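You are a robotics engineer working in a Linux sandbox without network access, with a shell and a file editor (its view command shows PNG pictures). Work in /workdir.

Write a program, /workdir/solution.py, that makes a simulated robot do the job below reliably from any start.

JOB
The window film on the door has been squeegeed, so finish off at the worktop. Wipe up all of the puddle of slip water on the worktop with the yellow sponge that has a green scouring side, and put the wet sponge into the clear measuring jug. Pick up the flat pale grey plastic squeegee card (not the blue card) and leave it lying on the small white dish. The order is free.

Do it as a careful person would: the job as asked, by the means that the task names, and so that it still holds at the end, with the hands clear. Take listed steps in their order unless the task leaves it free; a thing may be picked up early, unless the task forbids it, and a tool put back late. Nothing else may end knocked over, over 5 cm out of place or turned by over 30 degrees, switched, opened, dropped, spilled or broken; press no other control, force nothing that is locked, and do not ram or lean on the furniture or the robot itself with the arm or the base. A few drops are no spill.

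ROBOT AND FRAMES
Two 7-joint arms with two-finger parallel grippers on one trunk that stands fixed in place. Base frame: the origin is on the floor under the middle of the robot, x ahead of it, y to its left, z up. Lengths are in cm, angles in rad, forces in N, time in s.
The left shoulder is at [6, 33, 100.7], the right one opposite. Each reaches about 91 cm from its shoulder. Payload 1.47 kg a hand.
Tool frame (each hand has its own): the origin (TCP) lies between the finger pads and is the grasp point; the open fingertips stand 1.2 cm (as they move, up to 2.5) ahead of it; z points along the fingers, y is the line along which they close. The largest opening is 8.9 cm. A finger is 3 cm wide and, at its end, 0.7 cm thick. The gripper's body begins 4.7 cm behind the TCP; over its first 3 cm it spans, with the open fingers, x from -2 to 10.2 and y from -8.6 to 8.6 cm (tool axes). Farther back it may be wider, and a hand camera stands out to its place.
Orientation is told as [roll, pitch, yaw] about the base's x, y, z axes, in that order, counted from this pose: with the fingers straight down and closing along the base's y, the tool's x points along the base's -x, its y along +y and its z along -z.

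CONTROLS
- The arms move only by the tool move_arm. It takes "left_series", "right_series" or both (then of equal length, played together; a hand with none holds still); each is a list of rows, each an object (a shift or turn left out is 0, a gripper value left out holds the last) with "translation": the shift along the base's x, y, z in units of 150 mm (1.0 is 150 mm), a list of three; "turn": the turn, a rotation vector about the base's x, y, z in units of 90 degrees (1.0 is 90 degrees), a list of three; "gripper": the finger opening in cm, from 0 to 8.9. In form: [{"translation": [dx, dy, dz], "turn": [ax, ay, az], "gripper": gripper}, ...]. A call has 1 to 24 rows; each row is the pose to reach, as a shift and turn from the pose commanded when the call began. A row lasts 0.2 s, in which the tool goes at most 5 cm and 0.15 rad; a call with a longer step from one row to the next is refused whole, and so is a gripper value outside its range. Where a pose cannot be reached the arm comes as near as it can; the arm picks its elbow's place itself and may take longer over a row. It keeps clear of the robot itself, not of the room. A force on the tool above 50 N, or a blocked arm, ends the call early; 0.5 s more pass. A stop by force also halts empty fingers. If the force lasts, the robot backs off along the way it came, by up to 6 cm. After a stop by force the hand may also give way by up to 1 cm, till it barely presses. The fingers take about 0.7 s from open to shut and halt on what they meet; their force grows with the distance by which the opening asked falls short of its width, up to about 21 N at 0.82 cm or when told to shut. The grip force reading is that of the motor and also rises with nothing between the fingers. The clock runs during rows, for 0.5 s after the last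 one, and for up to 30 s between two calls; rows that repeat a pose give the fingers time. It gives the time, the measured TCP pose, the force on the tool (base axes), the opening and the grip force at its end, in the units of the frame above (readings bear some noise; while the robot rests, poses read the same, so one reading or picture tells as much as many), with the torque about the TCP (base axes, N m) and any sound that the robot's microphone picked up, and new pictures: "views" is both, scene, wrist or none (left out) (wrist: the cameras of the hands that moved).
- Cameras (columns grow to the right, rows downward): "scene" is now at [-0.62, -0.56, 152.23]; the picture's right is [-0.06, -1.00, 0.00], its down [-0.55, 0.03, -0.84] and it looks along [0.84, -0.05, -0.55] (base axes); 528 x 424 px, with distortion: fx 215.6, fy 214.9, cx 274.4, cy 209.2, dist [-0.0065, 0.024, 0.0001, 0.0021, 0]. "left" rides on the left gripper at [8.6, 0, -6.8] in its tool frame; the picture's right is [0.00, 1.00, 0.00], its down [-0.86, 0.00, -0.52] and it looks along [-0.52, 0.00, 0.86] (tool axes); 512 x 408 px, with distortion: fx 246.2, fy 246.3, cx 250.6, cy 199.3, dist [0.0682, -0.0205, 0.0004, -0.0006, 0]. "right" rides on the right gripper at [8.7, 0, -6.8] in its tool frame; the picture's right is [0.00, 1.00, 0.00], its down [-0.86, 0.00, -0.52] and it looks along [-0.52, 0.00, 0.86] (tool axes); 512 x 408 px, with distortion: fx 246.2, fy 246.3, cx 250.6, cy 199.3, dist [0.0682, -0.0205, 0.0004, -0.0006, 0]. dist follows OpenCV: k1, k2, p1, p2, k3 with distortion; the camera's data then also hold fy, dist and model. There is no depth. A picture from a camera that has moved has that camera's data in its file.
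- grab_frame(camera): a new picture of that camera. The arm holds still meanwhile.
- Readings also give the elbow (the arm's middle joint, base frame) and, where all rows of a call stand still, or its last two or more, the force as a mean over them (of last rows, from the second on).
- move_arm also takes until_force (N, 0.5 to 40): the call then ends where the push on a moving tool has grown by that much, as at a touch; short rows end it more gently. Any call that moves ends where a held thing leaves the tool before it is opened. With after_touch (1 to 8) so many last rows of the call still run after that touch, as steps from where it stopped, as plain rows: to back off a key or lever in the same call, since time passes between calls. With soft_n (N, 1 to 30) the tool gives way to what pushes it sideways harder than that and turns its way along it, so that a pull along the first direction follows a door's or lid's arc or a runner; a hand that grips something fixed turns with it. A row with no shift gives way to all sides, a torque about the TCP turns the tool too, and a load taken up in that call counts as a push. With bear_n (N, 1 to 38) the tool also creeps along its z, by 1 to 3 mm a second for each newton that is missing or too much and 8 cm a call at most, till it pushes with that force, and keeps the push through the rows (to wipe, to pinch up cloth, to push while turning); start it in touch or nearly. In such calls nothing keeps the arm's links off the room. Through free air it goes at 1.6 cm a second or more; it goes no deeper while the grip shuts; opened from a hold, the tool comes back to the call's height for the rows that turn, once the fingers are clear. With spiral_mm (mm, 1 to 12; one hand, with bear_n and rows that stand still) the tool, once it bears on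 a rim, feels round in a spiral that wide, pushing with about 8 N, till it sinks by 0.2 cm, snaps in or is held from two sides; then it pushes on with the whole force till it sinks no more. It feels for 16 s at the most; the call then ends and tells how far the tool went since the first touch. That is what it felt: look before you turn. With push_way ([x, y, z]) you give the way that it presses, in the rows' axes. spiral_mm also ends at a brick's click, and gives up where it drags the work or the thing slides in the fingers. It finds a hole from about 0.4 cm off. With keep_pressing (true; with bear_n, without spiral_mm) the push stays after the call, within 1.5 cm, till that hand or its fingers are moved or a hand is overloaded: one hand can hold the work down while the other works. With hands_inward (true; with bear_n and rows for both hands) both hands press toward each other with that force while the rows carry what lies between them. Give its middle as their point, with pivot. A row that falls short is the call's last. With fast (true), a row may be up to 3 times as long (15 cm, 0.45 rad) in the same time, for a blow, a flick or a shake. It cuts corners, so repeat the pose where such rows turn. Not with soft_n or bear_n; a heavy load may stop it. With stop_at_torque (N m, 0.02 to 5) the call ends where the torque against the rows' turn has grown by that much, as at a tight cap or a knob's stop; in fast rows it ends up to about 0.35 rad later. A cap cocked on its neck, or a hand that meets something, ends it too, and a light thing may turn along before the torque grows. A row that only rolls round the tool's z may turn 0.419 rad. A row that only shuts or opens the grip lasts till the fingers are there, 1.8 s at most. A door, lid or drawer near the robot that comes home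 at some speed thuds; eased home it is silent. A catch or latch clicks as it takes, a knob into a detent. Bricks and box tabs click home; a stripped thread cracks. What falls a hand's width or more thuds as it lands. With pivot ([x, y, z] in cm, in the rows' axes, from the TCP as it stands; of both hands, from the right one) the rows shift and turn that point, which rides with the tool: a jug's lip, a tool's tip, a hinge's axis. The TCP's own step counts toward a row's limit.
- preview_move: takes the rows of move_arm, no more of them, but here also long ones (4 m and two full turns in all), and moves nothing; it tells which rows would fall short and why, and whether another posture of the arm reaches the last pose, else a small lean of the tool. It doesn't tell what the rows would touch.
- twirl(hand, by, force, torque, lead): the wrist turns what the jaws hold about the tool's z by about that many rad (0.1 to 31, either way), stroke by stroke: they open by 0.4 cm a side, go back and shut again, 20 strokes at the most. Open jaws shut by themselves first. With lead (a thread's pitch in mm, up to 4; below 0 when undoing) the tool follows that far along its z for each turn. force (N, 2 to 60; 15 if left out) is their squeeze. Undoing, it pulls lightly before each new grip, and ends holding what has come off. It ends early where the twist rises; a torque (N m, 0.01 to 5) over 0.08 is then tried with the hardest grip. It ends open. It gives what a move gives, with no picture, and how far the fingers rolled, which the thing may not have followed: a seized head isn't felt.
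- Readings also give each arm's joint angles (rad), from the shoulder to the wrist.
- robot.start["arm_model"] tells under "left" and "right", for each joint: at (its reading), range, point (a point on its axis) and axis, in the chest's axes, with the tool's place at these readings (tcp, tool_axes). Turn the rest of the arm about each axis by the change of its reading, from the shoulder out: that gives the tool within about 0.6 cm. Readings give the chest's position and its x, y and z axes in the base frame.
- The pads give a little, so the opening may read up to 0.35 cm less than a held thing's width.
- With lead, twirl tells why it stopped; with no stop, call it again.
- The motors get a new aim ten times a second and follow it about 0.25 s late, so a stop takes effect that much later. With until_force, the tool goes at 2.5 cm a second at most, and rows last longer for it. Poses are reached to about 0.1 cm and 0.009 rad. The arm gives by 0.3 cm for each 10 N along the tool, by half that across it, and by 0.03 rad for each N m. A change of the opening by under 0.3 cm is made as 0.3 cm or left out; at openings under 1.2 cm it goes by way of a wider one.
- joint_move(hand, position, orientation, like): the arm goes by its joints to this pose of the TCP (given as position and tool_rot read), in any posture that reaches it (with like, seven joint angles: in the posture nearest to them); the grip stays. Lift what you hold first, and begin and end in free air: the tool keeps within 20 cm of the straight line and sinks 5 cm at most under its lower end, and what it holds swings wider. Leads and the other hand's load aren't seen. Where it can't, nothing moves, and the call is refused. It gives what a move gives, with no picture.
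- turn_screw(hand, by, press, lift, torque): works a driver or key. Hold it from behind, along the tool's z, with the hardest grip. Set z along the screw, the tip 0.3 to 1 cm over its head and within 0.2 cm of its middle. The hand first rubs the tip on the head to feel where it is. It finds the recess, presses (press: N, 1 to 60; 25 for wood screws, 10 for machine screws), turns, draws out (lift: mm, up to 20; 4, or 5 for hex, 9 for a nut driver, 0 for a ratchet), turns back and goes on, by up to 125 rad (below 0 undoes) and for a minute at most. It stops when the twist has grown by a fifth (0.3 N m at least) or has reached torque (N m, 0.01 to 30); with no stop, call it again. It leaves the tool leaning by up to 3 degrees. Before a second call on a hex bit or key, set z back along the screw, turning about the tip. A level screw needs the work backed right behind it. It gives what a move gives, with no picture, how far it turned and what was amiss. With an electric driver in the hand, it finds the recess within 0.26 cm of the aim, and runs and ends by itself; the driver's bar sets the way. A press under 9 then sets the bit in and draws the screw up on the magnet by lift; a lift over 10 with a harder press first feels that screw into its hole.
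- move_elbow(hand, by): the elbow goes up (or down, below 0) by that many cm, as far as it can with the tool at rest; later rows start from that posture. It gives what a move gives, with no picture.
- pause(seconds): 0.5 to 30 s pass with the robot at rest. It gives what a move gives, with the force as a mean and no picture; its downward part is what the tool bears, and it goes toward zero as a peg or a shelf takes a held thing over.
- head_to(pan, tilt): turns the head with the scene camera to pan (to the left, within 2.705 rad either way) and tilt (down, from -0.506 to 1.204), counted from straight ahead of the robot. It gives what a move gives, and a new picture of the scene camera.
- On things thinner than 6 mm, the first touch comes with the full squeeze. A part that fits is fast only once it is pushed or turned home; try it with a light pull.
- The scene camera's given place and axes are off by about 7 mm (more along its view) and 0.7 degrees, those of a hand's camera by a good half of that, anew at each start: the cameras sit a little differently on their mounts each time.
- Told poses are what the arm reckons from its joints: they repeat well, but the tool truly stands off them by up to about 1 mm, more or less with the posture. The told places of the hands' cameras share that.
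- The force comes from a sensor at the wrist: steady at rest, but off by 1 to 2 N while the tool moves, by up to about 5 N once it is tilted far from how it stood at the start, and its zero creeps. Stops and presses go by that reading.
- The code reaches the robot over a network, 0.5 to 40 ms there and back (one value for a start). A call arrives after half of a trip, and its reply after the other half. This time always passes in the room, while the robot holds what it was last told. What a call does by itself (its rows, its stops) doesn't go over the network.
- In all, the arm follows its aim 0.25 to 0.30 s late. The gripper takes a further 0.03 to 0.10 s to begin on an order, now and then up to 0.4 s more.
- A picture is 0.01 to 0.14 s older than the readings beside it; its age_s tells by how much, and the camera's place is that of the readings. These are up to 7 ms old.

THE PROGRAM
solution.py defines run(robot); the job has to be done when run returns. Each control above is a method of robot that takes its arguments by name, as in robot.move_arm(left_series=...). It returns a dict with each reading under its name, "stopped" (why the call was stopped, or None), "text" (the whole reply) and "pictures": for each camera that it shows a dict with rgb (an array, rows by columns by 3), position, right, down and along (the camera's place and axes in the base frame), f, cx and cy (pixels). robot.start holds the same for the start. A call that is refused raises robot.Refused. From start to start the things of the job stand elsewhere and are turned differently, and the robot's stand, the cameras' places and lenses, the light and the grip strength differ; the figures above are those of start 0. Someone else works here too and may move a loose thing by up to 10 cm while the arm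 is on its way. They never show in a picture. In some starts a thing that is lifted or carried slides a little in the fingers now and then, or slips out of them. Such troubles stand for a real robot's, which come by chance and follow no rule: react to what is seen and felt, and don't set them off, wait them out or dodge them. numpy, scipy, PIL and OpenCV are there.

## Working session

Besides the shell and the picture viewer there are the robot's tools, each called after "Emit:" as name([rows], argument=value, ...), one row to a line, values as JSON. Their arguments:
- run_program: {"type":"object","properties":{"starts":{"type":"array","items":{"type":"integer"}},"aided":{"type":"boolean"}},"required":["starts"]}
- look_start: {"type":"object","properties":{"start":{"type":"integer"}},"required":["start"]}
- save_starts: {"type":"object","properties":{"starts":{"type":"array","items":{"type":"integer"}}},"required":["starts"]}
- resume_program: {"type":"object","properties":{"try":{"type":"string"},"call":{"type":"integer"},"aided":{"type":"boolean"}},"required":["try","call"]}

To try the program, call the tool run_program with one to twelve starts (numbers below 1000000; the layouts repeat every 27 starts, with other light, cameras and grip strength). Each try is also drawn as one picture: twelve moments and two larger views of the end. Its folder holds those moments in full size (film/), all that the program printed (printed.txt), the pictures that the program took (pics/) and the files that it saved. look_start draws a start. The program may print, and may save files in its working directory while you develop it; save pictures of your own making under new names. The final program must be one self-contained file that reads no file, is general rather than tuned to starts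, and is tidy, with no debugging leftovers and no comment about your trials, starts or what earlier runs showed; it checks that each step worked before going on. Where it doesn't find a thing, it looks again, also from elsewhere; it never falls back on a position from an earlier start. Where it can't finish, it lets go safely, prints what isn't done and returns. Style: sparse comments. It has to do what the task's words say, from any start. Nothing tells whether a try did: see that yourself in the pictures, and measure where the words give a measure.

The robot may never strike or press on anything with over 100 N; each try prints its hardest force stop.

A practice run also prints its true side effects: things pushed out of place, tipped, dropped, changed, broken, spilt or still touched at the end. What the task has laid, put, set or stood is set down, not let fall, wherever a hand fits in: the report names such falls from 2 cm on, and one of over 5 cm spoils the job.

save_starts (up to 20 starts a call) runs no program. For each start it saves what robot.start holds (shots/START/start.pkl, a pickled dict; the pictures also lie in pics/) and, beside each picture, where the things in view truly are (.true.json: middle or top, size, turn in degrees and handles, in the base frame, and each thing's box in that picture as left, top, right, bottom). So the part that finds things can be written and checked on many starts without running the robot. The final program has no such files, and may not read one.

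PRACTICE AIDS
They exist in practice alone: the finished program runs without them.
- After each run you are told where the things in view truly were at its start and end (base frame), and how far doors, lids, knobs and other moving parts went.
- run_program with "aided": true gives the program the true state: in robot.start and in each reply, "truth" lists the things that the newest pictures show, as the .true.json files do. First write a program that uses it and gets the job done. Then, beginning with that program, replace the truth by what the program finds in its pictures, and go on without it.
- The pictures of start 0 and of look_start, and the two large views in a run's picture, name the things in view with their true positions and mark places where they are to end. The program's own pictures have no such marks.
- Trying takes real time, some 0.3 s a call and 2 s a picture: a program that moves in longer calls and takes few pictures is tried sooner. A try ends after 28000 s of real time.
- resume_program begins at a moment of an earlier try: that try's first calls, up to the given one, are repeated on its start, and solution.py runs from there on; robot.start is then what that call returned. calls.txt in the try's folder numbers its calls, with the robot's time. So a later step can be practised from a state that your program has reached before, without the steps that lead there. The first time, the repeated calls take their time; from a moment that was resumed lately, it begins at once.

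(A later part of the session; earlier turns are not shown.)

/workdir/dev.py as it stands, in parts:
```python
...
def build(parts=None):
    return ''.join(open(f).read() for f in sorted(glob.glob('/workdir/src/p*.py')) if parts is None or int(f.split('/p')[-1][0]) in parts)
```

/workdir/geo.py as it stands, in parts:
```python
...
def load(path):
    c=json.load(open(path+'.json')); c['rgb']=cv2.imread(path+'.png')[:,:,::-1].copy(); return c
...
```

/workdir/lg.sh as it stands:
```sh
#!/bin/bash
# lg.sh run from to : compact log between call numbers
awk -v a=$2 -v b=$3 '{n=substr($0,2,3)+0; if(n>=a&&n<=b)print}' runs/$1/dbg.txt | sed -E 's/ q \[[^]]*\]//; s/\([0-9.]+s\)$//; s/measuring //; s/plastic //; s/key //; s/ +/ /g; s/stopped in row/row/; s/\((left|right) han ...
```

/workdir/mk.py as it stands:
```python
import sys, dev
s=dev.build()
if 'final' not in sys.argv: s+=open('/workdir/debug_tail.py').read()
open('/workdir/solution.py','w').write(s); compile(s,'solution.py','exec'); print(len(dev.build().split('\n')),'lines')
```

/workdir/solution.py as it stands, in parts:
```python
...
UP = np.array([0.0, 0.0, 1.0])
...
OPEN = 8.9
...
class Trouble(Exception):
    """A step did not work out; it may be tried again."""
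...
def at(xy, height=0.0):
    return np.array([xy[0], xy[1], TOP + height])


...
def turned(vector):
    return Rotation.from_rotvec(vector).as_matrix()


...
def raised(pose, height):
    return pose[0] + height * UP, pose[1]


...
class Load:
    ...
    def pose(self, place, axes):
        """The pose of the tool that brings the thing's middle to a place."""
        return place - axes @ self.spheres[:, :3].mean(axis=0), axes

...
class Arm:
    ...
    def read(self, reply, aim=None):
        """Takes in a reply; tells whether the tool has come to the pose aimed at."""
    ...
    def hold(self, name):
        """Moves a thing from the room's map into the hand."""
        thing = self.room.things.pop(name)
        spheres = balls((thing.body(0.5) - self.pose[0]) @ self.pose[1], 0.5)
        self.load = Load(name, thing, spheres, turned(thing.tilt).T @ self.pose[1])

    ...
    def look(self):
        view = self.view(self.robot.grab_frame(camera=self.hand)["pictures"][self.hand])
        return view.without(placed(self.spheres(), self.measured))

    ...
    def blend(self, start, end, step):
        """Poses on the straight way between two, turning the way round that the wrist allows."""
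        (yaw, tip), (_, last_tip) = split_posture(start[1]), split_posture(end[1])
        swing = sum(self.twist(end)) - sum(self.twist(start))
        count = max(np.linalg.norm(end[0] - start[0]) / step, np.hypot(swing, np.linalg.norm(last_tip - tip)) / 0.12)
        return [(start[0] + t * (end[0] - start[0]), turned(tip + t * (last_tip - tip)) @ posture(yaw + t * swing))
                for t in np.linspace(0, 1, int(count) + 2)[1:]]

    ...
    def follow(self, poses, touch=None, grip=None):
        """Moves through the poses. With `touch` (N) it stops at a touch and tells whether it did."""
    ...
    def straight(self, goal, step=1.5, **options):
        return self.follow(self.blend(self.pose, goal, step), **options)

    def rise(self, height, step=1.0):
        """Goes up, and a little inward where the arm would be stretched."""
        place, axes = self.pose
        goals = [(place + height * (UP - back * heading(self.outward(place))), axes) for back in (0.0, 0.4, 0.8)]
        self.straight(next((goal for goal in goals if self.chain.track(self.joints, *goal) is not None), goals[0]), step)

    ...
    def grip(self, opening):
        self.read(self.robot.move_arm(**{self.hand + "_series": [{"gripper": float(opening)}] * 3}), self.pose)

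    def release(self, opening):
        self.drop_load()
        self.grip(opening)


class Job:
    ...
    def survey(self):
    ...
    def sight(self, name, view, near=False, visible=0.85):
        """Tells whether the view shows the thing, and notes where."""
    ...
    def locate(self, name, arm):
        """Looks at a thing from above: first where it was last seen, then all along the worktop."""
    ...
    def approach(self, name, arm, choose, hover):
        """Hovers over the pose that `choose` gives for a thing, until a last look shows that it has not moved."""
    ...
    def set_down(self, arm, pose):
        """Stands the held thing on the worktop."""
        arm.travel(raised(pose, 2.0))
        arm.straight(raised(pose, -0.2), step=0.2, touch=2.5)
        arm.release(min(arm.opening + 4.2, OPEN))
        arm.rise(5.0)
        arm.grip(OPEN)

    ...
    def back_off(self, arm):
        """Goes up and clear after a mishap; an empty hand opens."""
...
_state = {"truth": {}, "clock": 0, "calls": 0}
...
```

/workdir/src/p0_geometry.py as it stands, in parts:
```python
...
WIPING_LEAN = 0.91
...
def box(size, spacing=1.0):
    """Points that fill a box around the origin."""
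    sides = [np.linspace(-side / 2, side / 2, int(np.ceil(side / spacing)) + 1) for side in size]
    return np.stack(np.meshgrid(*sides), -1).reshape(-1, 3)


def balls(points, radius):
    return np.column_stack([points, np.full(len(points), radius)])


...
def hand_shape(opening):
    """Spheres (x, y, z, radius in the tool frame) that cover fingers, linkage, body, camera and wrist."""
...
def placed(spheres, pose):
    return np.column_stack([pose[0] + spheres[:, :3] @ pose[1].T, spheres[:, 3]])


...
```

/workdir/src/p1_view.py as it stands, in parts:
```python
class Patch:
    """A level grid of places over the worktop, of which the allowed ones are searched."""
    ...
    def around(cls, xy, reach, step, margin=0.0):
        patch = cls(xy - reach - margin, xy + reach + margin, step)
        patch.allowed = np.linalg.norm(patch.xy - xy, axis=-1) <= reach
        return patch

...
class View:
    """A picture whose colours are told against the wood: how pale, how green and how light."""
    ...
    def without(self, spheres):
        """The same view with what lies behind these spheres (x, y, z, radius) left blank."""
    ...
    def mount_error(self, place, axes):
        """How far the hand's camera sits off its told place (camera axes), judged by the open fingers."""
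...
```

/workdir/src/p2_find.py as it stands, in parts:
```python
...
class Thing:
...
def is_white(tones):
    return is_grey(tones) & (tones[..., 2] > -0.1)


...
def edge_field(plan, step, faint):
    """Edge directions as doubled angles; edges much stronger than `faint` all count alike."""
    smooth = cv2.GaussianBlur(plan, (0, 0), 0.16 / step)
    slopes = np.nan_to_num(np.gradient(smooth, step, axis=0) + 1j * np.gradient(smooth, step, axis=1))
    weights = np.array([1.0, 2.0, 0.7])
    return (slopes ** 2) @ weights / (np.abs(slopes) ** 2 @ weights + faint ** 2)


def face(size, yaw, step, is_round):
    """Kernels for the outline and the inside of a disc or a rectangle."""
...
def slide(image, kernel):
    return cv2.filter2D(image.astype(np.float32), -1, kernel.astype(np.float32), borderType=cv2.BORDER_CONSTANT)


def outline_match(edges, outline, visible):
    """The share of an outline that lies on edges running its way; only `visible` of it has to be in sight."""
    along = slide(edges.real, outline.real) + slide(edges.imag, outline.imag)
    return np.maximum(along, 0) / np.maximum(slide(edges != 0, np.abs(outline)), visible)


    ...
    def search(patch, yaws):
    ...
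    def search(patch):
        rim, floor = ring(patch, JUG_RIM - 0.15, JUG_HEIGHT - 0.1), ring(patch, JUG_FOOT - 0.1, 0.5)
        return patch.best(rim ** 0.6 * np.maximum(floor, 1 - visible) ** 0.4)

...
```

View /workdir/view/a.png

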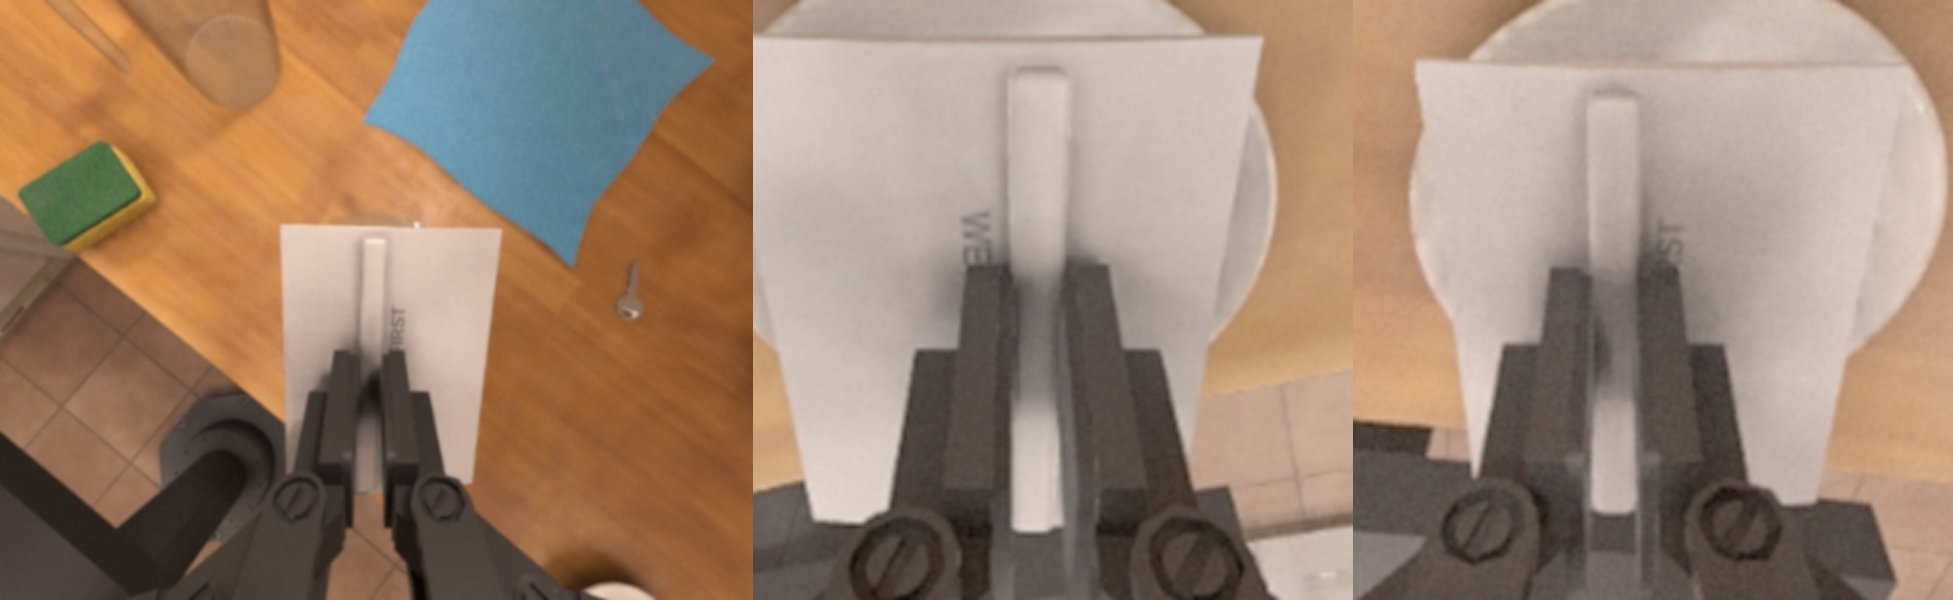

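```bash
cd /workdir && for s in 66 71 70; do echo == $s; ./lg.sh 016_start$s 8 400 | sed -E 's/sponge\[[^]]*\] jug\[[^]]*\] //; s/dish\[.*//' | grep -E "left the tool|reach|right 3 .* o 0\.|right 22" | cut -c1-110 | head -34; done
```

```text
== 66
12 right 22 [53.27, -1.1, 93.85] F [0.0, 0.2, 0.9] o 3.4 0.0 row 15 : touch
13 right 3 [53.28, -1.11, 93.98] F [-0.5, -0.4, 2.7] o 0.8 28.6 
22 right 16 [53.2, -1.14, 94.82] F [-0.1, -0.1, 0.0] o 0.0 21.6 row 15 : the held thing left the tool; the com
33 right 22 [53.17, -1.18, 93.84] F [-0.4, 0.0, 0.6] o 3.36 0.1 row 14 : touch
34 right 3 [53.18, -1.14, 93.94] F [0.1, 0.0, 2.2] o 0.8 28.2 
38 right 6 [60.14, 0.99, 94.84] F [-0.2, 0.0, -0.2] o 0.0 22.8 row 4 : the held thing left the tool; the comma
49 right 22 [55.67, -0.14, 93.85] F [-0.3, 0.1, 0.5] o 3.36 0.2 row 14 : touch
51 right 3 [55.75, -0.1, 93.92] F [0.0, -0.2, 4.4] o 0.8 27.7 
55 right 6 [65.55, 2.84, 94.6] F [-0.2, 0.1, 0.0] o 0.0 23.6 row 6 : the held thing left the tool; the command
66 right 22 [61.42, 2.46, 93.86] F [-0.2, -0.2, 0.7] o 3.36 0.0 row 15 : touch
67 right 3 [61.42, 2.45, 93.95] F [0.0, 0.2, 2.4] o 0.8 21.7 
69 right 6 [65.29, 3.57, 94.85] F [-0.1, 0.2, -0.3] o 0.8 21.6 right hand out of reach, approached as far as t
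71 right 22 [52.83, -42.88, 118.55] F [-0.3, -0.1, -0.2] o 0.8 21.7 
77 right 10 [59.46, -20.65, 118.54] F [-0.4, -0.2, 0.3] o 0.6 0.0 row 5 : the held thing left the tool; the co
87 right 3 [62.59, -24.93, 95.44] F [0.4, -0.9, 3.0] o 0.8 27.8 
112 right 3 [63.07, -23.71, 95.35] F [0.3, -0.4, 3.3] o 0.8 28.8 
124 right 6 [72.14, -20.93, 96.36] F [0.1, 0.3, 0.3] o 0.0 22.4 row 5 : the held thing left the tool; the comm
135 right 22 [68.27, -22.01, 93.85] F [-0.3, 0.2, 0.8] o 3.44 0.4 row 15 : touch
137 right 3 [68.33, -22.01, 93.94] F [-0.2, -0.3, 4.5] o 0.8 28.2 
139 right 6 [74.58, -20.08, 94.51] F [-0.2, 0.3, 0.1] o 0.8 28.0 right hand out of reach, approached as far as
143 right 10 [56.82, -21.57, 118.62] F [-0.3, -0.1, 0.2] o 0.0 22.6 row 10 : the held thing left the tool; the
152 right 22 [59.91, -20.51, 96.23] F [-0.1, 0.0, 1.6] o 3.36 0.1 row 16 : touch
153 right 3 [59.91, -20.51, 96.3] F [0.1, -0.2, 1.7] o 0.8 28.4 
== 71
12 right 22 [67.08, -21.51, 93.81] F [0.0, 0.0, 0.7] o 3.36 0.4 row 15 : touch
13 right 3 [67.08, -21.5, 93.9] F [0.0, 0.1, 2.6] o 0.79 22.0 
37 right 22 [66.84, -21.18, 93.81] F [-0.3, 0.2, 0.7] o 3.41 0.6 row 15 : touch
38 right 3 [66.87, -21.16, 94.11] F [-1.3, 0.4, 5.0] o 0.0 15.5 
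39 right 4 [66.81, -21.18, 94.73] F [-0.2, 0.1, -0.2] o 0.0 18.2 row 4 : the held thing left the tool; the com
50 right 22 [67.03, -21.45, 93.8] F [0.0, 0.1, 0.3] o 3.36 0.3 row 14 : touch
52 right 3 [67.01, -21.48, 93.87] F [-1.0, 0.4, 4.4] o 0.79 22.2 
54 right 6 [74.39, -19.3, 94.56] F [0.2, 0.2, -0.1] o 0.79 21.8 right hand out of reach, approached as far as 
66 right 11 [65.9, -14.21, 118.57] F [-0.4, 0.3, -0.6] o 0.0 18.3 row 7 : the held thing left the tool; the co
75 right 22 [71.79, -15.75, 94.01] F [-0.1, 0.1, 0.6] o 3.43 0.0 row 13 : touch
76 right 3 [71.78, -15.71, 94.2] F [-0.6, 0.6, 3.8] o 0.0 16.0 
88 right 22 [72.21, -16.47, 93.99] F [-0.2, 0.4, 1.4] o 3.41 0.3 row 13 : touch
89 right 3 [72.2, -16.46, 94.04] F [-0.1, 0.5, 1.3] o 0.79 22.3 
91 right 6 [76.19, -15.25, 94.96] F [0.0, 0.1, 0.1] o 0.79 21.8 right hand out of reach, approached as far as 
97 right 11 [65.58, -13.17, 118.56] F [0.4, 0.2, -0.3] o 0.0 17.9 row 8 : the held thing left the tool; the co
115 right 22 [73.6, 1.89, 94.2] F [0.0, 0.0, 1.2] o 3.43 0.2 row 11 : touch
116 right 3 [73.6, 1.89, 94.23] F [0.0, 0.3, 1.1] o 0.79 1.9 
118 right 6 [74.97, 2.2, 95.25] F [0.1, 0.5, -0.3] o 0.79 2.0 right hand out of reach, approached as far as th
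119 right 3 [74.3, 1.92, 97.0] F [-0.1, 0.1, -0.1] o 0.79 1.8 
== 70
12 right 22 [56.81, -15.57, 93.86] F [-0.4, 0.1, 0.9] o 3.37 0.0 row 15 : touch
13 right 3 [56.8, -15.57, 93.98] F [0.1, 0.2, 2.8] o 0.81 28.2 
37 right 22 [57.06, -15.94, 93.83] F [-0.2, -0.2, 0.9] o 3.37 0.1 row 15 : touch
38 right 3 [57.07, -15.94, 93.94] F [0.1, -0.1, 2.7] o 0.81 27.9 
73 right 22 [57.41, -16.22, 93.83] F [-0.4, -0.1, 0.8] o 3.37 0.2 row 15 : touch
75 right 3 [57.39, -16.21, 93.87] F [-0.2, 0.0, 4.3] o 0.81 28.4 
110 right 22 [57.74, -16.6, 93.82] F [-0.6, 0.2, 0.5] o 3.37 0.0 row 15 : touch
111 right 3 [57.76, -16.61, 93.93] F [-0.3, -0.1, 2.6] o 0.81 21.8 
146 right 22 [58.04, -16.81, 93.84] F [-0.6, 0.0, 0.9] o 3.4 0.1 row 15 : touch
147 right 3 [58.06, -16.81, 93.93] F [0.4, -0.5, 2.8] o 0.81 28.1 
172 right 22 [58.44, -17.11, 93.83] F [-0.5, 0.2, 0.9] o 3.4 0.2 row 14 : touch
173 right 3 [58.39, -17.11, 93.92] F [0.0, 0.1, 2.5] o 0.81 28.2 
197 right 22 [58.76, -17.42, 93.83] F [-0.7, 0.2, 0.9] o 3.37 0.0 row 15 : touch
198 right 3 [58.77, -17.39, 93.92] F [0.2, 0.0, 2.3] o 0.81 27.9 
235 right 22 [59.07, -17.75, 93.84] F [-0.5, 0.2, 0.8] o 3.37 0.2 row 15 : touch
237 right 3 [59.07, -17.74, 93.88] F [0.1, -0.1, 3.9] o 0.81 27.8 
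272 right 22 [59.5, -17.96, 93.84] F [-0.7, -0.2, 0.8] o 3.37 0.0 row 15 : touch
273 right 3 [59.44, -17.96, 93.9] F [0.2, -0.1, 2.4] o 0.81 21.1 
308 right 22 [59.69, -18.36, 93.85] F [-0.3, 0.2, 0.5] o 3.37 0.0 row 14 : touch
309 right 3 [59.74, -18.37, 93.97] F [0.3, -0.2, 2.6] o 0.81 28.3 
312 right 16 [60.34, -18.19, 94.81] F [-0.4, -0.1, -0.2] o 0.0 22.5 row 15 : the held thing left the tool; the
```

```bash
cd /workdir && cat > inhand2.py <<'E'
import sys,glob,cv2,numpy as np,os
for d in sorted(glob.glob('runs/01[45]_start*')):
    out=[]
    for f in sorted(glob.glob(f'{d}/pics/*_left.png')):
        im=cv2.imread(f).astype(float)
        g=np.log(im[...,1]+5)-np.log(im[...,2]+5)
        if not (g[200:300,235:265]>0.25).mean()>0.9: continue
        def edge(p,lo,hi):
            s=np.abs(np.diff(p[lo:hi])); i=s.argmax(); w=s[max(i-1,0):i+2]; return lo+i+((w[-1]-w[0])/w.sum())
        out.append(f"{os.path.basename(f)[:3]}:{edge(g[:,225:235].mean(1),100,190):.0f},{edge(g[:,268:278].mean(1),100,190):.0f},{edge(g[:,240:260].mean(1),300,380):.0f}")
    print(d[5:],' '.join(out[:3]+out[3:][-2:]))
E
python3 inhand2.py
```

```text
014_start54 070:179,180,343 085:184,183,335 104:142,142,337 113:141,139,337
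014_start55 
014_start56 053:173,172,323 074:131,131,324 083:130,128,322
014_start58 055:180,179,317 076:145,146,320 085:144,143,318
014_start59 031:173,173,325 054:131,131,332 063:129,128,329
014_start60 038:179,178,325 063:143,143,332 072:142,141,330 288:142,143,329 291:142,142,329
014_start61 053:181,181,335 074:139,139,341 083:139,138,338
014_start62 038:155,156,316 053:176,175,329 074:136,136,340 083:134,133,337
014_start63 053:177,177,327 075:135,135,326 084:132,131,324
015_start55 038:165,164,314 054:183,183,330 075:145,145,335 085:144,143,334
015_start60 033:178,178,324 058:142,143,331 069:141,140,330
015_start64 159:185,185,338 178:144,144,344 188:142,141,342
015_start65 048:173,172,323 070:130,130,326
015_start66 229:181,181,322 247:144,144,322 256:138,141,319 278:137,141,320 281:141,140,320
015_start67 101:176,176,317 122:135,134,312 131:134,132,311
015_start68 077:176,176,321 097:139,139,327 107:137,136,325
015_start69 043:171,171,334 060:180,180,337 080:135,135,343
015_start70 224:177,177,325 242:136,136,328 252:133,132,336
015_start71 225:183,182,329 242:143,142,331 252:126,140,330
015_start72 048:182,181,326 070:145,144,331 080:143,141,329
015_start73 145:184,184,329 163:148,148,332 173:147,146,331
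```

```bash
cd /workdir && cat > exp_grip.py <<'E'

def _edge(robot):
    im = robot.grab_frame(camera="right")["pictures"]["right"]["rgb"].astype(float)
    pale = np.log(im[..., 2] + 5) - np.log(im[..., 0] + 5)
    def e(p):
        s = np.abs(np.diff(p)); i = s.argmax(); k = np.arange(max(i - 2, 0), min(i + 3, len(s))); return (k * s[k] ** 2).sum() / (s[k] ** 2).sum()
    return f"{120 + e(pale[120:185, 200:230].mean(1)):.1f}/{120 + e(pale[120:185, 272:302].mean(1)):.1f}"

def _run(robot):
    job = Job(robot); job.survey(); arm = job.right
    for variant in ["base", "press", "pitch", "light"] * 4:
        info = variant
        try:
            if variant == "base" or not job.sight("card", arm.look(), near=True, visible=0.7): job.locate("card", arm)
            grasp = job.approach("card", arm, job.card_grasp, 4.5)
            if variant == "pitch":
                axes = turned(0.25 * grasp[1][:, 1]) @ grasp[1]
                grasp = grasp[0] + 2.46 * (grasp[1][:, 2] - axes[:, 2]) + 0.35 * UP, axes
            arm.straight(raised(grasp, 3.0), step=0.4, grip=3.4)
            arm.straight(raised(grasp, 1.0), step=0.5)
            arm.straight(raised(grasp, -0.8), step=0.1, touch=2)
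            z0 = arm.pose[0][2]
            if variant == "press": arm.straight(raised(arm.pose, -0.4))
            if variant == "light":
                for ask in np.arange(0.8, 0.5, -0.03):
                    arm.grip(ask)
                    if arm.squeeze > 2.5: break
            else: arm.grip(0)
            info = f"{variant} z0={z0:.2f} z={arm.measured[0][2]:.2f} o={arm.opening} g={arm.squeeze}"
            if arm.opening < 0.4: raise Trouble("missed")
            arm.hold("card"); t0 = _state["clock"]
            try:
                arm.rise(1.0, step=0.4)
                p = arm.pose; q = (p[0] + (at((58, -8), 0) - p[0]) * [1, 1, 0] * 0.5 + [0, 2, 0], p[1]); r = (q[0] + [0, -4, 0], q[1])
                while _state["clock"] - t0 < 40:
                    info += " " + _edge(robot)
                    arm.follow([x for k in range(6) for x in arm.blend(r if k else arm.pose, q, 1.5) + arm.blend(q, r, 1.5)])
                print(info, "HELD")
                arm.straight(raised(arm.pose, -0.9), step=0.3); arm.release(2.5); arm.rise(4); arm.grip(OPEN)
            except Trouble as e:
                print(info, f"{str(e)[-12:]} {_state['clock']-t0:.0f}s")
                if arm.load: arm.release(2.5)
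                job.back_off(arm)
        except Trouble as e:
            print(info, e); job.back_off(arm)
E
python3 mk.py && cat exp_grip.py >> solution.py
```

```text
1106 lines
```

Emit:
run_program(starts=[66,58], aided=true)

```text
start 66: the program ran to its end; ended at 660 s after 348 calls; force stops 0; side effects: sponge was laid on the spill, not wiped over it; picture: runs/017_start66/film.png
truly, at the start (base frame, cm): sponge middle [54.8, 8.4, 92.6]; measuring jug middle [74.4, 23.3, 98.2], turned 114.0 degrees; plastic card middle [53.4, -2.2, 91.3], turned 12.0 degrees; key dish middle [57.6, -20.0, 92.2], turned 24.0 degrees
truly, at the end (base frame, cm): sponge middle [54.8, 8.4, 92.6]; measuring jug middle [74.4, 23.3, 98.2], turned 114.0 degrees; plastic card middle [58.2, -7.1, 91.3], turned 10.0 degrees; key dish middle [57.6, -20.2, 92.2], turned 26.0 degrees; door key middle [80.3, -23.3, 91.1], turned 30.0 degrees; tool drawer middle [71.6, -5.8, 76.0], slid to 0.0 (shut 0.0, open 42.0); microfibre cloth middle [91.3, -2.7, 91.1], its own corners [[78.5, -17.8, 91.2], [104.5, -15.8, 91.1], [103.1, 10.7, 91.1], [77.2, 8.7, 91.1]], 100% lying open; tape measure middle [82.0, -41.0, 94.3], turned 70.0 degrees; sprayer trigger middle [82.2, 47.1, 111.5], turned to -0.0 degrees (shut 0.0, open 22.0); spray head middle [84.8, 48.1, 104.2], turned 20.0 degrees; tape drawer middle [71.3, -5.8, 57.4], slid to 0.0 (shut 0.0, open 42.0)
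truly, parts that move: sprayer trigger turns from 0 (shut) to 22 (open) degrees: -0 at the start, -0 to -0 on the way, -0 at the end; tool drawer slides from 0 (shut) to 420 (open) mm: 0 at the start, 0 to 0 on the way, 0 at the end; tape drawer slides from 0 (shut) to 420 (open) mm: 0 at the start, 0 to 0 on the way, 0 at the end
base z0=93.85 z=93.95 o=0.8 g=28.6 156.0/156.0 156.0/156.2 156.0/156.1 156.0/156.2  slipped out 31s
press z0=93.85 z=93.90 o=0.8 g=27.3 157.0/156.1 156.2/156.0 156.2/156.0  slipped out 25s
pitch z0=94.15 z=94.23 o=0.8 g=28.7 149.6/149.1 149.4/149.2 149.4/149.3 149.4/149.3 149.4/149.3 HELD
light z0=93.84 z=93.92 o=0.8 g=20.4 156.7/156.5 156.7/156.8  slipped out 14s
base z0=93.83 z=93.95 o=0.8 g=28.0 154.7/154.9 154.6/154.9 154.6/154.9  slipped out 21s
press z0=93.86 z=93.90 o=0.8 g=27.6 156.4/156.5  slipped out 3s
pitch z0=94.13 z=94.20 o=0.8 g=28.2 149.4/149.6 149.5/149.8 149.6/149.7 149.6/149.6  slipped out 35s
light z0=93.82 z=93.86 o=0.8 g=20.1 157.2/156.1 155.8/155.8  slipped out 12s
base z0=93.84 z=93.93 o=0.8 g=28.4 154.7/154.9  slipped out 10s
press z0=93.85 z=93.90 o=0.8 g=27.6 155.9/155.3  slipped out 3s
pitch z0=94.12 z=94.25 o=0.8 g=28.2 149.8/148.3 149.3/149.7 149.4/149.7  slipped out 27s
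light z0=93.85 z=93.89 o=0.8 g=20.4 155.2/154.6  slipped out 4s
base z0=93.87 z=93.96 o=0.8 g=28.0 157.2/156.3 157.2/156.1 157.3/156.1 157.2/156.0  slipped out 31s
press z0=93.85 z=93.87 o=0.8 g=28.6 156.7/155.5 156.6/155.5 156.4/155.6 156.5/155.6 156.6/155.8  slipped out 38s
pitch z0=94.12 z=94.24 o=0.8 g=28.0 150.7/150.0 150.5/150.8  slipped out 15s
light z0=93.85 z=93.90 o=0.8 g=20.2 156.5/157.6 156.6/155.1 156.6/155.1 156.7/155.1  slipped out 36s

start 58: the program ran to its end; ended at 720 s after 364 calls; force stops 0; side effects: sponge was laid on the spill, not wiped over it; picture: runs/017_start58/film.png
truly, at the start (base frame, cm): sponge middle [68.4, 15.8, 92.6]; measuring jug middle [71.6, 46.1, 98.2], turned -17.0 degrees; plastic card middle [57.2, -17.7, 91.3], turned 126.0 degrees; key dish middle [72.0, -43.4, 92.2], turned -79.0 degrees
truly, at the end (base frame, cm): sponge middle [68.4, 15.8, 92.6]; measuring jug middle [71.6, 46.1, 98.2], turned -17.0 degrees; plastic card middle [58.0, -11.5, 91.3], turned 134.0 degrees; key dish middle [72.0, -43.4, 92.2], turned -79.0 degrees; tool drawer middle [76.6, -0.8, 76.0], slid to 0.0 (shut 0.0, open 42.0); door key middle [90.1, -21.8, 91.1], turned 30.0 degrees; tape measure middle [87.0, -36.0, 94.3], turned 70.0 degrees; microfibre cloth middle [96.3, 2.3, 91.1], its own corners [[83.5, -12.8, 91.2], [109.5, -10.8, 91.1], [108.1, 15.7, 91.1], [82.2, 13.7, 91.1]], 100% lying open
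truly, parts that move: tool drawer slides from 0 (shut) to 420 (open) mm: 0 at the start, 0 to 0 on the way, 0 at the end; tape drawer slides from 0 (shut) to 420 (open) mm: 0 at the start, 0 to 0 on the way, 0 at the end
base z0=93.79 z=93.87 o=0.81 g=24.2 145.7/145.5 145.5/145.7  slipped out 17s
press z0=93.82 z=93.87 o=0.81 g=25.1 146.7/146.4 146.7/146.6 146.7/146.5  slipped out 26s
pitch z0=94.08 z=94.18 o=0.81 g=25.2 139.9/141.1 140.1/141.0 140.2/140.5  slipped out 26s
light z0=93.82 z=93.86 o=0.81 g=20.9 145.2/145.2 145.2/145.3  slipped out 19s
base z0=93.79 z=93.87 o=0.81 g=24.8 145.0/145.2 145.1/145.3 145.0/145.2 145.0/145.3  slipped out 34s
press z0=93.79 z=93.85 o=0.81 g=24.2 146.0/146.0 146.0/146.0 146.0/146.0 146.0/146.0 146.0/146.0  slipped out 38s
pitch z0=94.09 z=94.21 o=0.81 g=24.3 139.2/141.1 140.7/140.6 140.8/140.6 141.2/140.0  slipped out 30s
light z0=93.80 z=93.84 o=0.81 g=21.5 146.8/146.8 146.8/146.7  slipped out 17s
base z0=93.81 z=93.88 o=0.81 g=24.9 146.4/145.9  slipped out 3s
press z0=93.80 z=93.85 o=0.81 g=24.7 146.4/146.4 146.3/146.5  slipped out 13s
pitch z0=94.08 z=94.17 o=0.81 g=25.0 140.2/141.8 140.4/141.8 140.4/141.7 140.9/141.1 140.9/141.1 HELD
pitch z0=94.08 z=94.17 o=0.81 g=25.0 140.2/141.8 140.4/141.8 140.4/141.7 140.9/141.1 140.9/141.1  slipped out 46s
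light z0=93.81 z=93.85 o=0.81 g=17.8 145.1/145.1 145.0/145.3  slipped out 17s
base z0=93.80 z=93.88 o=0.81 g=24.2 145.7/145.6 145.7/145.7 145.9/146.0  slipped out 28s
press z0=93.81 z=93.83 o=0.81 g=25.4 146.5/146.9  slipped out 3s
pitch z0=94.08 z=94.21 o=0.81 g=25.2 138.6/140.2 139.2/139.4 139.2/139.5 139.2/139.5 140.1/139.9 HELD
light z0=93.81 z=93.90 o=0.81 g=2.6 146.1/146.0 146.1/146.0 146.1/146.0 146.1/146.0 146.1/146.0 HELD
```

```bash
cd /workdir && python3 - <<'E'
s=open('exp_grip.py').read()
s=s.replace('["base", "press", "pitch", "light"] * 4','["light"] * 8').replace('if variant == "base" or not','if _state["calls"] < 8 or not')
s=s.replace('''                for ask in np.arange(0.8, 0.5, -0.03):
                    arm.grip(ask)
                    if arm.squeeze > 2.5: break
''','''                for ask in np.arange(0.82, 0.5, -0.03):
                    arm.grip(ask); variant += f" {ask:.2f}:{arm.opening}/{arm.squeeze}"
                    if arm.squeeze > 1.2: break
''').replace('''info += " " + _edge(robot)''','''info += f" {arm.squeeze}"''')
open('exp_grip.py','w').write(s)
E
python3 mk.py && cat exp_grip.py >> solution.py
```

```text
1106 lines
```

Emit:
run_program(starts=[66,58], aided=true)

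```text
start 66: the program ran to its end; ended at 469 s after 200 calls; force stops 0; side effects: sponge was laid on the spill, not wiped over it; picture: runs/018_start66/film.png
truly, at the start (base frame, cm): sponge middle [54.8, 8.4, 92.6]; measuring jug middle [74.4, 23.3, 98.2], turned 114.0 degrees; plastic card middle [53.4, -2.2, 91.3], turned 12.0 degrees; key dish middle [57.6, -20.0, 92.2], turned 24.0 degrees
truly, at the end (base frame, cm): sponge middle [54.8, 8.4, 92.6]; measuring jug middle [74.4, 23.3, 98.2], turned 114.0 degrees; plastic card middle [58.1, -11.6, 91.3], turned 12.0 degrees; key dish middle [59.2, -28.3, 92.2], turned 23.0 degrees; door key middle [80.3, -23.3, 91.1], turned 30.0 degrees; tool drawer middle [71.6, -5.8, 76.0], slid to 0.0 (shut 0.0, open 42.0); microfibre cloth middle [91.3, -2.7, 91.1], its own corners [[78.5, -17.8, 91.2], [104.5, -15.8, 91.1], [103.1, 10.7, 91.1], [77.2, 8.7, 91.1]], 100% lying open; tape measure middle [82.0, -41.0, 94.3], turned 70.0 degrees; sprayer trigger middle [82.2, 47.1, 111.5], turned to -0.0 degrees (shut 0.0, open 22.0); tape drawer middle [71.3, -5.8, 57.4], slid to 0.0 (shut 0.0, open 42.0); spray head middle [84.8, 48.1, 104.2], turned 20.0 degrees
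truly, parts that move: sprayer trigger turns from 0 (shut) to 22 (open) degrees: -0 at the start, -0 to -0 on the way, -0 at the end; tool drawer slides from 0 (shut) to 420 (open) mm: 0 at the start, 0 to 0 on the way, 0 at the end; tape drawer slides from 0 (shut) to 420 (open) mm: 0 at the start, 0 to 0 on the way, 0 at the end
light 0.82:0.84/0.1 0.79:0.84/0.1 0.76:0.84/0.1 0.73:0.84/0.0 0.70:0.8/3.8 z0=93.86 z=93.91 o=0.8 g=3.8 3.3 3.2 3.0 3.2 3.3 HELD
light 0.82:0.88/0.1 0.79:0.88/0.0 0.76:0.88/0.0 0.73:0.92/0.1 0.70:0.8/4.1 z0=93.83 z=93.88 o=0.8 g=4.1 4.5 4.4 4.6 4.6 5.0 HELD
light 0.82:0.8/2.0 z0=93.84 z=93.92 o=0.8 g=2.0 1.1 1.5 1.1 0.7 1.6 HELD
light 0.82:0.8/0.1 0.79:0.8/0.7 0.76:0.8/0.6 0.73:0.8/0.5 0.70:0.8/0.9 0.67:0.8/0.3 0.64:0.8/20.1 z0=93.86 z=93.91 o=0.8 g=20.1 20.0 19.4 20.4 20.0 19.8 HELD
light 0.82:0.8/0.5 0.79:0.8/0.8 0.76:0.8/1.0 0.73:0.8/0.8 0.70:0.8/0.6 0.67:0.8/0.8 0.64:0.8/20.3 z0=93.83 z=93.89 o=0.8 g=20.3 20.2 20.8  slipped out 18s
light 0.82:0.8/1.1 0.79:0.8/0.4 0.76:0.8/0.6 0.73:0.8/0.9 0.70:0.8/0.3 0.67:0.8/0.7 0.64:0.8/20.3 z0=93.82 z=93.86 o=0.8 g=20.3 20.1  slipped out 5s
light 0.82:0.8/1.1 0.79:0.8/1.7 z0=93.84 z=93.88 o=0.8 g=1.7 0.8 1.1 1.3 1.4 1.7 HELD
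light 0.82:0.8/0.7 0.79:0.8/2.1 z0=93.86 z=93.90 o=0.8 g=2.1 1.0 0.4 0.7 1.4 0.3 HELD

start 58: the program ran to its end; ended at 457 s after 197 calls; force stops 0; side effects: sponge was laid on the spill, not wiped over it; picture: runs/018_start58/film.png
truly, at the start (base frame, cm): sponge middle [68.4, 15.8, 92.6]; measuring jug middle [71.6, 46.1, 98.2], turned -17.0 degrees; plastic card middle [57.2, -17.7, 91.3], turned 126.0 degrees; key dish middle [72.0, -43.4, 92.2], turned -79.0 degrees
truly, at the end (base frame, cm): sponge middle [68.4, 15.8, 92.6]; measuring jug middle [71.6, 46.1, 98.2], turned -17.0 degrees; plastic card middle [58.4, -11.7, 91.3], turned 128.0 degrees; key dish middle [72.0, -43.4, 92.2], turned -79.0 degrees; tool drawer middle [76.6, -0.8, 76.0], slid to 0.0 (shut 0.0, open 42.0); door key middle [90.1, -21.8, 91.1], turned 30.0 degrees; tape measure middle [87.0, -36.0, 94.3], turned 70.0 degrees; microfibre cloth middle [96.3, 2.3, 91.1], its own corners [[83.5, -12.8, 91.2], [109.5, -10.8, 91.1], [108.1, 15.7, 91.1], [82.2, 13.7, 91.1]], 100% lying open
truly, parts that move: tool drawer slides from 0 (shut) to 420 (open) mm: 0 at the start, 0 to 0 on the way, 0 at the end; tape drawer slides from 0 (shut) to 420 (open) mm: 0 at the start, 0 to 0 on the way, 0 at the end
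light 0.82:0.81/0.8 0.79:0.81/1.0 0.76:0.81/0.1 0.73:0.81/0.2 0.70:0.81/17.2 z0=93.80 z=93.84 o=0.81 g=17.2 17.3  slipped out 6s
light 0.82:0.87/0.0 0.79:0.87/0.0 0.76:0.87/0.1 0.73:0.87/0.0 0.70:0.87/0.1 0.67:0.87/0.0 0.64:0.81/18.7 z0=93.78 z=93.86 o=0.81 g=18.7 18.3 18.4 18.8  slipped out 27s
light 0.82:0.81/1.1 0.79:0.81/0.5 0.76:0.81/1.4 z0=93.80 z=93.85 o=0.81 g=1.4 1.1 1.0 0.3 0.7 1.0 HELD
light 0.82:0.81/0.3 0.79:0.81/0.2 0.76:0.81/0.6 0.73:0.81/0.3 0.70:0.81/17.9 z0=93.79 z=93.83 o=0.81 g=17.9 17.6 17.7  slipped out 18s
light 0.82:0.81/0.3 0.79:0.81/0.7 0.76:0.81/1.0 0.73:0.81/0.8 0.70:0.81/1.3 z0=93.80 z=93.85 o=0.81 g=1.3 1.0 0.7 1.0 0.7 0.7 HELD
light 0.82:0.81/2.0 z0=93.80 z=93.86 o=0.81 g=2.0 1.6 1.1 1.8 1.5 1.6 HELD
light 0.82:0.92/0.1 0.79:0.92/0.0 0.76:0.87/0.0 0.73:0.87/0.1 0.70:0.81/2.1 z0=93.81 z=93.86 o=0.81 g=2.1 2.7 2.3 2.2 2.4 2.5 HELD
light 0.82:0.85/0.1 0.79:0.85/0.0 0.76:0.85/0.1 0.73:0.85/0.0 0.70:0.85/0.0 0.67:0.85/0.0 0.64:0.81/18.7 z0=93.80 z=93.87 o=0.81 g=18.7 18.8 19.1 19.0 18.6 19.1 HELD
```

```bash
cd /workdir && cat > exp_grip2.py <<'E'

def _edge(robot):
    im = robot.grab_frame(camera="left")["pictures"]["left"]["rgb"].astype(float)
    g = np.log(im[..., 1] + 5) - np.log(im[..., 0] + 5)
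    def e(p):
        s = np.abs(np.diff(p)); i = s.argmax(); k = np.arange(max(i - 2, 0), min(i + 3, len(s))); return (k * s[k] ** 2).sum() / (s[k] ** 2).sum()
    return f"{80 + e(g[80:200, 240:262].mean(1)):.0f}"

def _run(robot):
    job = Job(robot); job.survey(); arm = job.left
    for k in range(4):
        info = ""
        try:
            job.locate("sponge", arm)
            grasp = job.approach("sponge", arm, job.fetching_grasp, 4.5)
            arm.straight(grasp, step=0.6); arm.grip(0); arm.grip(0)
            info = f"o={arm.opening} g={arm.squeeze}"
            arm.hold("sponge"); t0 = _state["clock"]
            arm.rise(4.0)
            p = arm.pose; q = (p[0] + [-2, 0, 0], p[1]); r = (q[0] + [0, -4, 0], q[1])
            while _state["clock"] - t0 < 45:
                info += " " + _edge(robot)
                arm.follow([x for k in range(6) for x in arm.blend(r if k else arm.pose, q, 1.5) + arm.blend(q, r, 1.5)])
            print(info, "HELD")
            job.set_down(arm, grasp)
        except Trouble as e:
            print(info, e, _state["clock"] - t0)
            if arm.load: arm.release(OPEN)
            job.back_off(arm)
E
python3 mk.py && cat exp_grip2.py >> solution.py; for s in 73 64; do ./lg.sh 015_start$s 8 48 | sed -E 's/sponge\[[^]]*\] jug\[[^]]*\] //; s/dish\[.*//' | grep -E "card 0.7|pic|right 3 .* o 0\.|right 22" | cut -c1-110 | tail -12; done; ls runs/015_start73/pics runs/015_start64/pics | grep right.png | tr '\n' ' '
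```

```text
1106 lines
20 card 0.7 -> Thing([ 57.9 -25.9], 214, h0.3+0.0, t0, s0.94) 
24 right 22 [58.48, -26.72, 93.81] F [-0.1, 0.0, 0.8] o 3.43 0.1 row 15 : touch
25 right 3 [58.5, -26.72, 93.9] F [0.4, 0.4, 2.6] o 0.81 23.9 
30 pic right card[62.7, -33.6, 91.3] 
32 pic right card[62.7, -33.6, 91.3] 
32 card 0.7 -> Thing([ 62.7 -33.6], 208, h0.3+0.0, t0, s0.94) 
36 right 22 [63.22, -34.4, 94.96] F [0.4, -0.4, 0.9] o 3.43 0.8 row 4 : touch
37 right 3 [63.22, -34.4, 94.96] F [0.2, 0.0, -0.2] o 0.0 19.7 
42 pic right card[62.7, -33.6, 91.3] 
44 pic right card[62.7, -33.6, 91.3] 
44 card 0.7 -> Thing([ 62.7 -33.6], 208, h0.3+0.0, t0, s0.94) 
48 right 22 [63.18, -34.45, 95.01] F [0.6, 0.1, 1.3] o 3.4 0.1 row 3 : touch
22 pic right card[63.4, -26.0, 116.4] 
24 pic right card[61.5, -46.4, 96.1] 
28 pic right card[63.6, -36.3, 91.3] 
30 pic right card[63.6, -36.3, 91.3] 
30 card 0.7 -> Thing([ 63.4 -36.2], 312, h0.3+0.0, t0, s0.92) 
34 right 22 [64.13, -35.47, 94.1] F [0.2, 0.2, 0.6] o 3.4 0.1 row 13 : touch
35 right 3 [64.12, -35.47, 94.11] F [0.2, 0.3, 0.2] o 0.0 23.0 
40 pic right card[64.6, -35.4, 91.3] 
42 pic right card[64.6, -35.4, 91.3] 
42 card 0.7 -> Thing([ 64.4 -35.3], 309, h0.3+0.0, t0, s0.92) 
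46 right 22 [65.12, -34.69, 94.07] F [0.2, 0.3, 0.7] o 3.4 0.5 row 11 : touch
47 right 3 [65.11, -34.7, 94.06] F [0.4, 0.3, 0.3] o 0.0 21.3 
000_right.png 005_right.png 007_right.png 010_right.png 020_right.png 022_right.png 025_right.png 027_right.png 030_right.png 035_right.png 037_right.png 050_right.png 053_right.png 065_right.png 068_right.png 080_right.png 083_right.png 095_right.png 098_right.png 110_right.png 112_right.png 124_right.png 126_right.png 138_right.png 140_right.png 179_right.png 181_right.png 000_right.png 005_right.png 007_right.png 010_right.png 022_right.png 025_right.png 037_right.png 040_right.png 052_right.png 055_right.png 067_right.png 070_right.png 082_right.png 085_right.png 097_right.png 099_right.png 111_right.png 114_right.png 125_right.png 128_right.png 164_right.png 166_right.png 
```

Emit:
run_program(starts=[66,58], aided=true)

```text
start 66: the program ran to its end; ended at 275 s after 120 calls; force stops 0; side effects: none; picture: runs/019_start66/film.png
truly, at the start (base frame, cm): sponge middle [54.8, 8.4, 92.6]; measuring jug middle [74.4, 23.3, 98.2], turned 114.0 degrees; plastic card middle [53.4, -2.2, 91.3], turned 12.0 degrees; key dish middle [57.6, -20.0, 92.2], turned 24.0 degrees
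truly, at the end (base frame, cm): sponge middle [57.0, 5.2, 92.6]; measuring jug middle [74.4, 23.3, 98.2], turned 114.0 degrees; plastic card middle [53.1, -2.8, 91.3], turned 8.0 degrees; key dish middle [57.6, -20.0, 92.2], turned 24.0 degrees; tool drawer middle [71.6, -5.8, 76.0], slid to 0.0 (shut 0.0, open 42.0); microfibre cloth middle [91.3, -2.7, 91.1], its own corners [[78.5, -17.8, 91.2], [104.5, -15.8, 91.1], [103.1, 10.7, 91.1], [77.2, 8.7, 91.1]], 100% lying open; door key middle [80.3, -23.3, 91.1], turned 30.0 degrees; felt-edged card middle [96.0, 25.0, 91.3], turned 101.0 degrees
truly, parts that move: sprayer trigger turns from 0 (shut) to 22 (open) degrees: -0 at the start, -0 to -0 on the way, -0 at the end; tool drawer slides from 0 (shut) to 420 (open) mm: 0 at the start, 0 to 0 on the way, 0 at the end; tape drawer slides from 0 (shut) to 420 (open) mm: 0 at the start, 0 to 0 on the way, 0 at the end
o=2.12 g=26.0 163 162 165 164 163 HELD
o=2.24 g=26.0 193 191 191 191 191 HELD
o=2.16 g=26.1 152 156 158 156 156 HELD
o=2.12 g=26.1 162 174 174 173 174 HELD

start 58: the program ran to its end; ended at 276 s after 120 calls; force stops 0; side effects: sponge is still touched; picture: runs/019_start58/film.png
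truly, at the start (base frame, cm): sponge middle [68.4, 15.8, 92.6]; measuring jug middle [71.6, 46.1, 98.2], turned -17.0 degrees; plastic card middle [57.2, -17.7, 91.3], turned 126.0 degrees; key dish middle [72.0, -43.4, 92.2], turned -79.0 degrees
truly, at the end (base frame, cm): sponge middle [67.8, 14.5, 96.7]; measuring jug middle [71.6, 46.1, 98.2], turned -17.0 degrees; plastic card middle [57.2, -17.7, 91.3], turned 126.0 degrees; key dish middle [72.0, -43.4, 92.2], turned -79.0 degrees; tool drawer middle [76.6, -0.8, 76.0], slid to 0.0 (shut 0.0, open 42.0); microfibre cloth middle [96.3, 2.3, 91.1], its own corners [[83.5, -12.8, 91.2], [109.5, -10.8, 91.1], [108.1, 15.7, 91.1], [82.2, 13.7, 91.1]], 100% lying open; felt-edged card middle [101.0, 30.0, 91.3], turned 101.0 degrees; sprayer trigger middle [92.0, 48.6, 111.5], turned to -0.0 degrees (shut 0.0, open 22.0); door key middle [90.1, -21.8, 91.1], turned 30.0 degrees
truly, parts that move: tool drawer slides from 0 (shut) to 420 (open) mm: 0 at the start, 0 to 0 on the way, 0 at the end; tape drawer slides from 0 (shut) to 420 (open) mm: 0 at the start, 0 to 0 on the way, 0 at the end; sprayer trigger turns from 0 (shut) to 22 (open) degrees: -0 at the start, -0 to -0 on the way, -0 at the end
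o=2.44 g=22.6 174 173 173 173 172 HELD
o=2.44 g=22.7 175 175 175 175 175 HELD
o=2.44 g=23.1 177 176 176 176 176 HELD
o=2.39 g=23.3 175 175 173 174 172 HELD
```

```bash
cd /workdir && cat > hov.py <<'E'
import glob,re,numpy as np,geo,dev,os
S={}; exec(dev.build(),S); globals().update({k:v for k,v in S.items() if not k.startswith('__')})
camR=np.array([[0,1,0],[-0.857,0,-0.515],[-0.515,0,0.857]])
def shots(d):
    fs=[f for f in sorted(glob.glob(d+'/pics/*.png')) if not os.path.basename(f).startswith('000')]
    st={}; out=[]; i=0
    for l in open(d+'/dbg.txt'):
        m=re.search(r'(move_arm|joint_move|move_elbow) (left|right) \d+ \[([^]]*)\] F .* o ([0-9.]+) ',l)
        if m: st[m[2]]=(np.array(eval(m[3])),float(m[4]))
        m=re.search(r'grab_frame (left|right)',l)
        if m:
            tr={n:np.array(eval(v)) for n,v in re.findall(r'(sponge|jug|card|dish)\[([-0-9., ]+)\]',l)}
            out.append(dict(f=fs[i][:-4],hand=m[1],tcp=st[m[1]][0],o=st[m[1]][1],tr=tr,call=int(l[1:4]))); i+=1
    return out
_err={}
def view(s,first):
    v=View(geo.load(s['f'])); k=first['f']
    if k not in _err:
        w=View(geo.load(k)); R=w.axes.T@camR; _err[k]=w.mount_error(first['tcp'],R)
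    R=v.axes.T@camR; v.origin=v.origin+_err[k]@v.axes
    return v,(s['tcp'],R)
def dish_set(runs):
    for d in runs:
        sh=[s for s in shots(d) if s['hand']=='right']; n=0
        for s in sh:
            if s['o']<1 and s['tcp'][2]<100 and 'dish' in s['tr'] and s['tr']['dish'][2]>90 and n<3:
                v,pose=view(s,sh[0]); n+=1
                mid=(s['tr']['card']-pose[0])@pose[1]; mid[2]=2.62
                sp=np.vstack([hand_shape(0.8),balls(box((9,6.2,0))+mid,0.5)])
                yield d[-11:],s,v.without(placed(sp,pose))
def jug_set(runs):
    for d in runs:
        sh=[s for s in shots(d) if s['hand']=='left']; n=0
        for s in sh:
            if 4<s['o']<5.5 and 113<s['tcp'][2]<117 and n<8:
                v,pose=view(s,sh[0]); n+=1
                mid=(s['tr']['sponge']-pose[0])@pose[1]
                pts=box((8,5,2.2))@turned(np.array([0,-1,0])*(np.pi/2-WIPING_LEAN)).T
                yield d[-11:],s,v.without(placed(np.vstack([hand_shape(4.7),balls(pts+mid,0.5)]),pose))
RUNS=sorted(glob.glob('/workdir/runs/01[345]_start*'))
E
cat > t8.py <<'E'
from hov import *
ims=[]
for name,s,v in dish_set(RUNS):
    t=s['tr']['dish'][:2]; p=Patch.around(s['tr']['card'][:2],11.5,0.25,7)
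    plan=v.plan(p,2.3); e=edge_field(plan,p.step,0.15); o,ins=face((11,11),0,p.step,True)
    i=np.unravel_index(np.linalg.norm(p.xy-t,axis=-1).argmin(),p.allowed.shape); w=lambda a:a[i[0]-1:i[0]+2,i[1]-1:i[1]+2].max() if min(i)>0 else -1
    seen=np.isfinite(plan[...,0])
    print(name,s['call'],'seenline %.2f match %.2f seenin %.3f white %.3f'%(w(slide(e!=0,np.abs(o))),w(outline_match(e,o,1.0)),w(slide(seen,ins)),w(slide(is_white(plan),ins))))
    if len(ims)<8 and s['call']<20: ims.append(np.nan_to_num(v.tones[...,0])*200)
cv2.imwrite('view/a.png',np.vstack([np.hstack(ims[:4]),np.hstack(ims[4:8])])[::1,::1].clip(0,255).astype(np.uint8))
E
python3 t8.py | awk 'NR%2==0'
```

```text
014_start54 16 seenline 0.14 match 0.10 seenin 0.116 white 0.095
014_start54 24 seenline 0.11 match 0.08 seenin 0.098 white 0.082
014_start55 18 seenline 0.03 match 0.01 seenin 0.027 white 0.020
014_start56 16 seenline 0.24 match 0.15 seenin 0.140 white 0.120
014_start60 16 seenline 0.20 match 0.11 seenin 0.108 white 0.084
014_start62 16 seenline 0.16 match 0.11 seenin 0.132 white 0.111
015_start55 16 seenline 0.16 match 0.10 seenin 0.102 white 0.094
015_start64 20 seenline 0.14 match 0.09 seenin 0.112 white 0.092
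015_start65 16 seenline 0.14 match 0.05 seenin 0.094 white 0.068
015_start65 24 seenline 0.15 match 0.07 seenin 0.095 white 0.065
015_start66 45 seenline 0.14 match 0.08 seenin 0.112 white 0.099
015_start67 16 seenline 0.16 match 0.09 seenin 0.120 white 0.093
015_start67 24 seenline 0.14 match 0.08 seenin 0.106 white 0.081
015_start68 20 seenline 0.13 match 0.10 seenin 0.112 white 0.103
015_start69 16 seenline 0.21 match 0.14 seenin 0.128 white 0.118
015_start70 16 seenline 0.16 match 0.10 seenin 0.123 white 0.078
015_start70 24 seenline 0.07 match 0.04 seenin 0.075 white 0.058
015_start71 30 seenline 0.17 match 0.13 seenin 0.120 white 0.102
```

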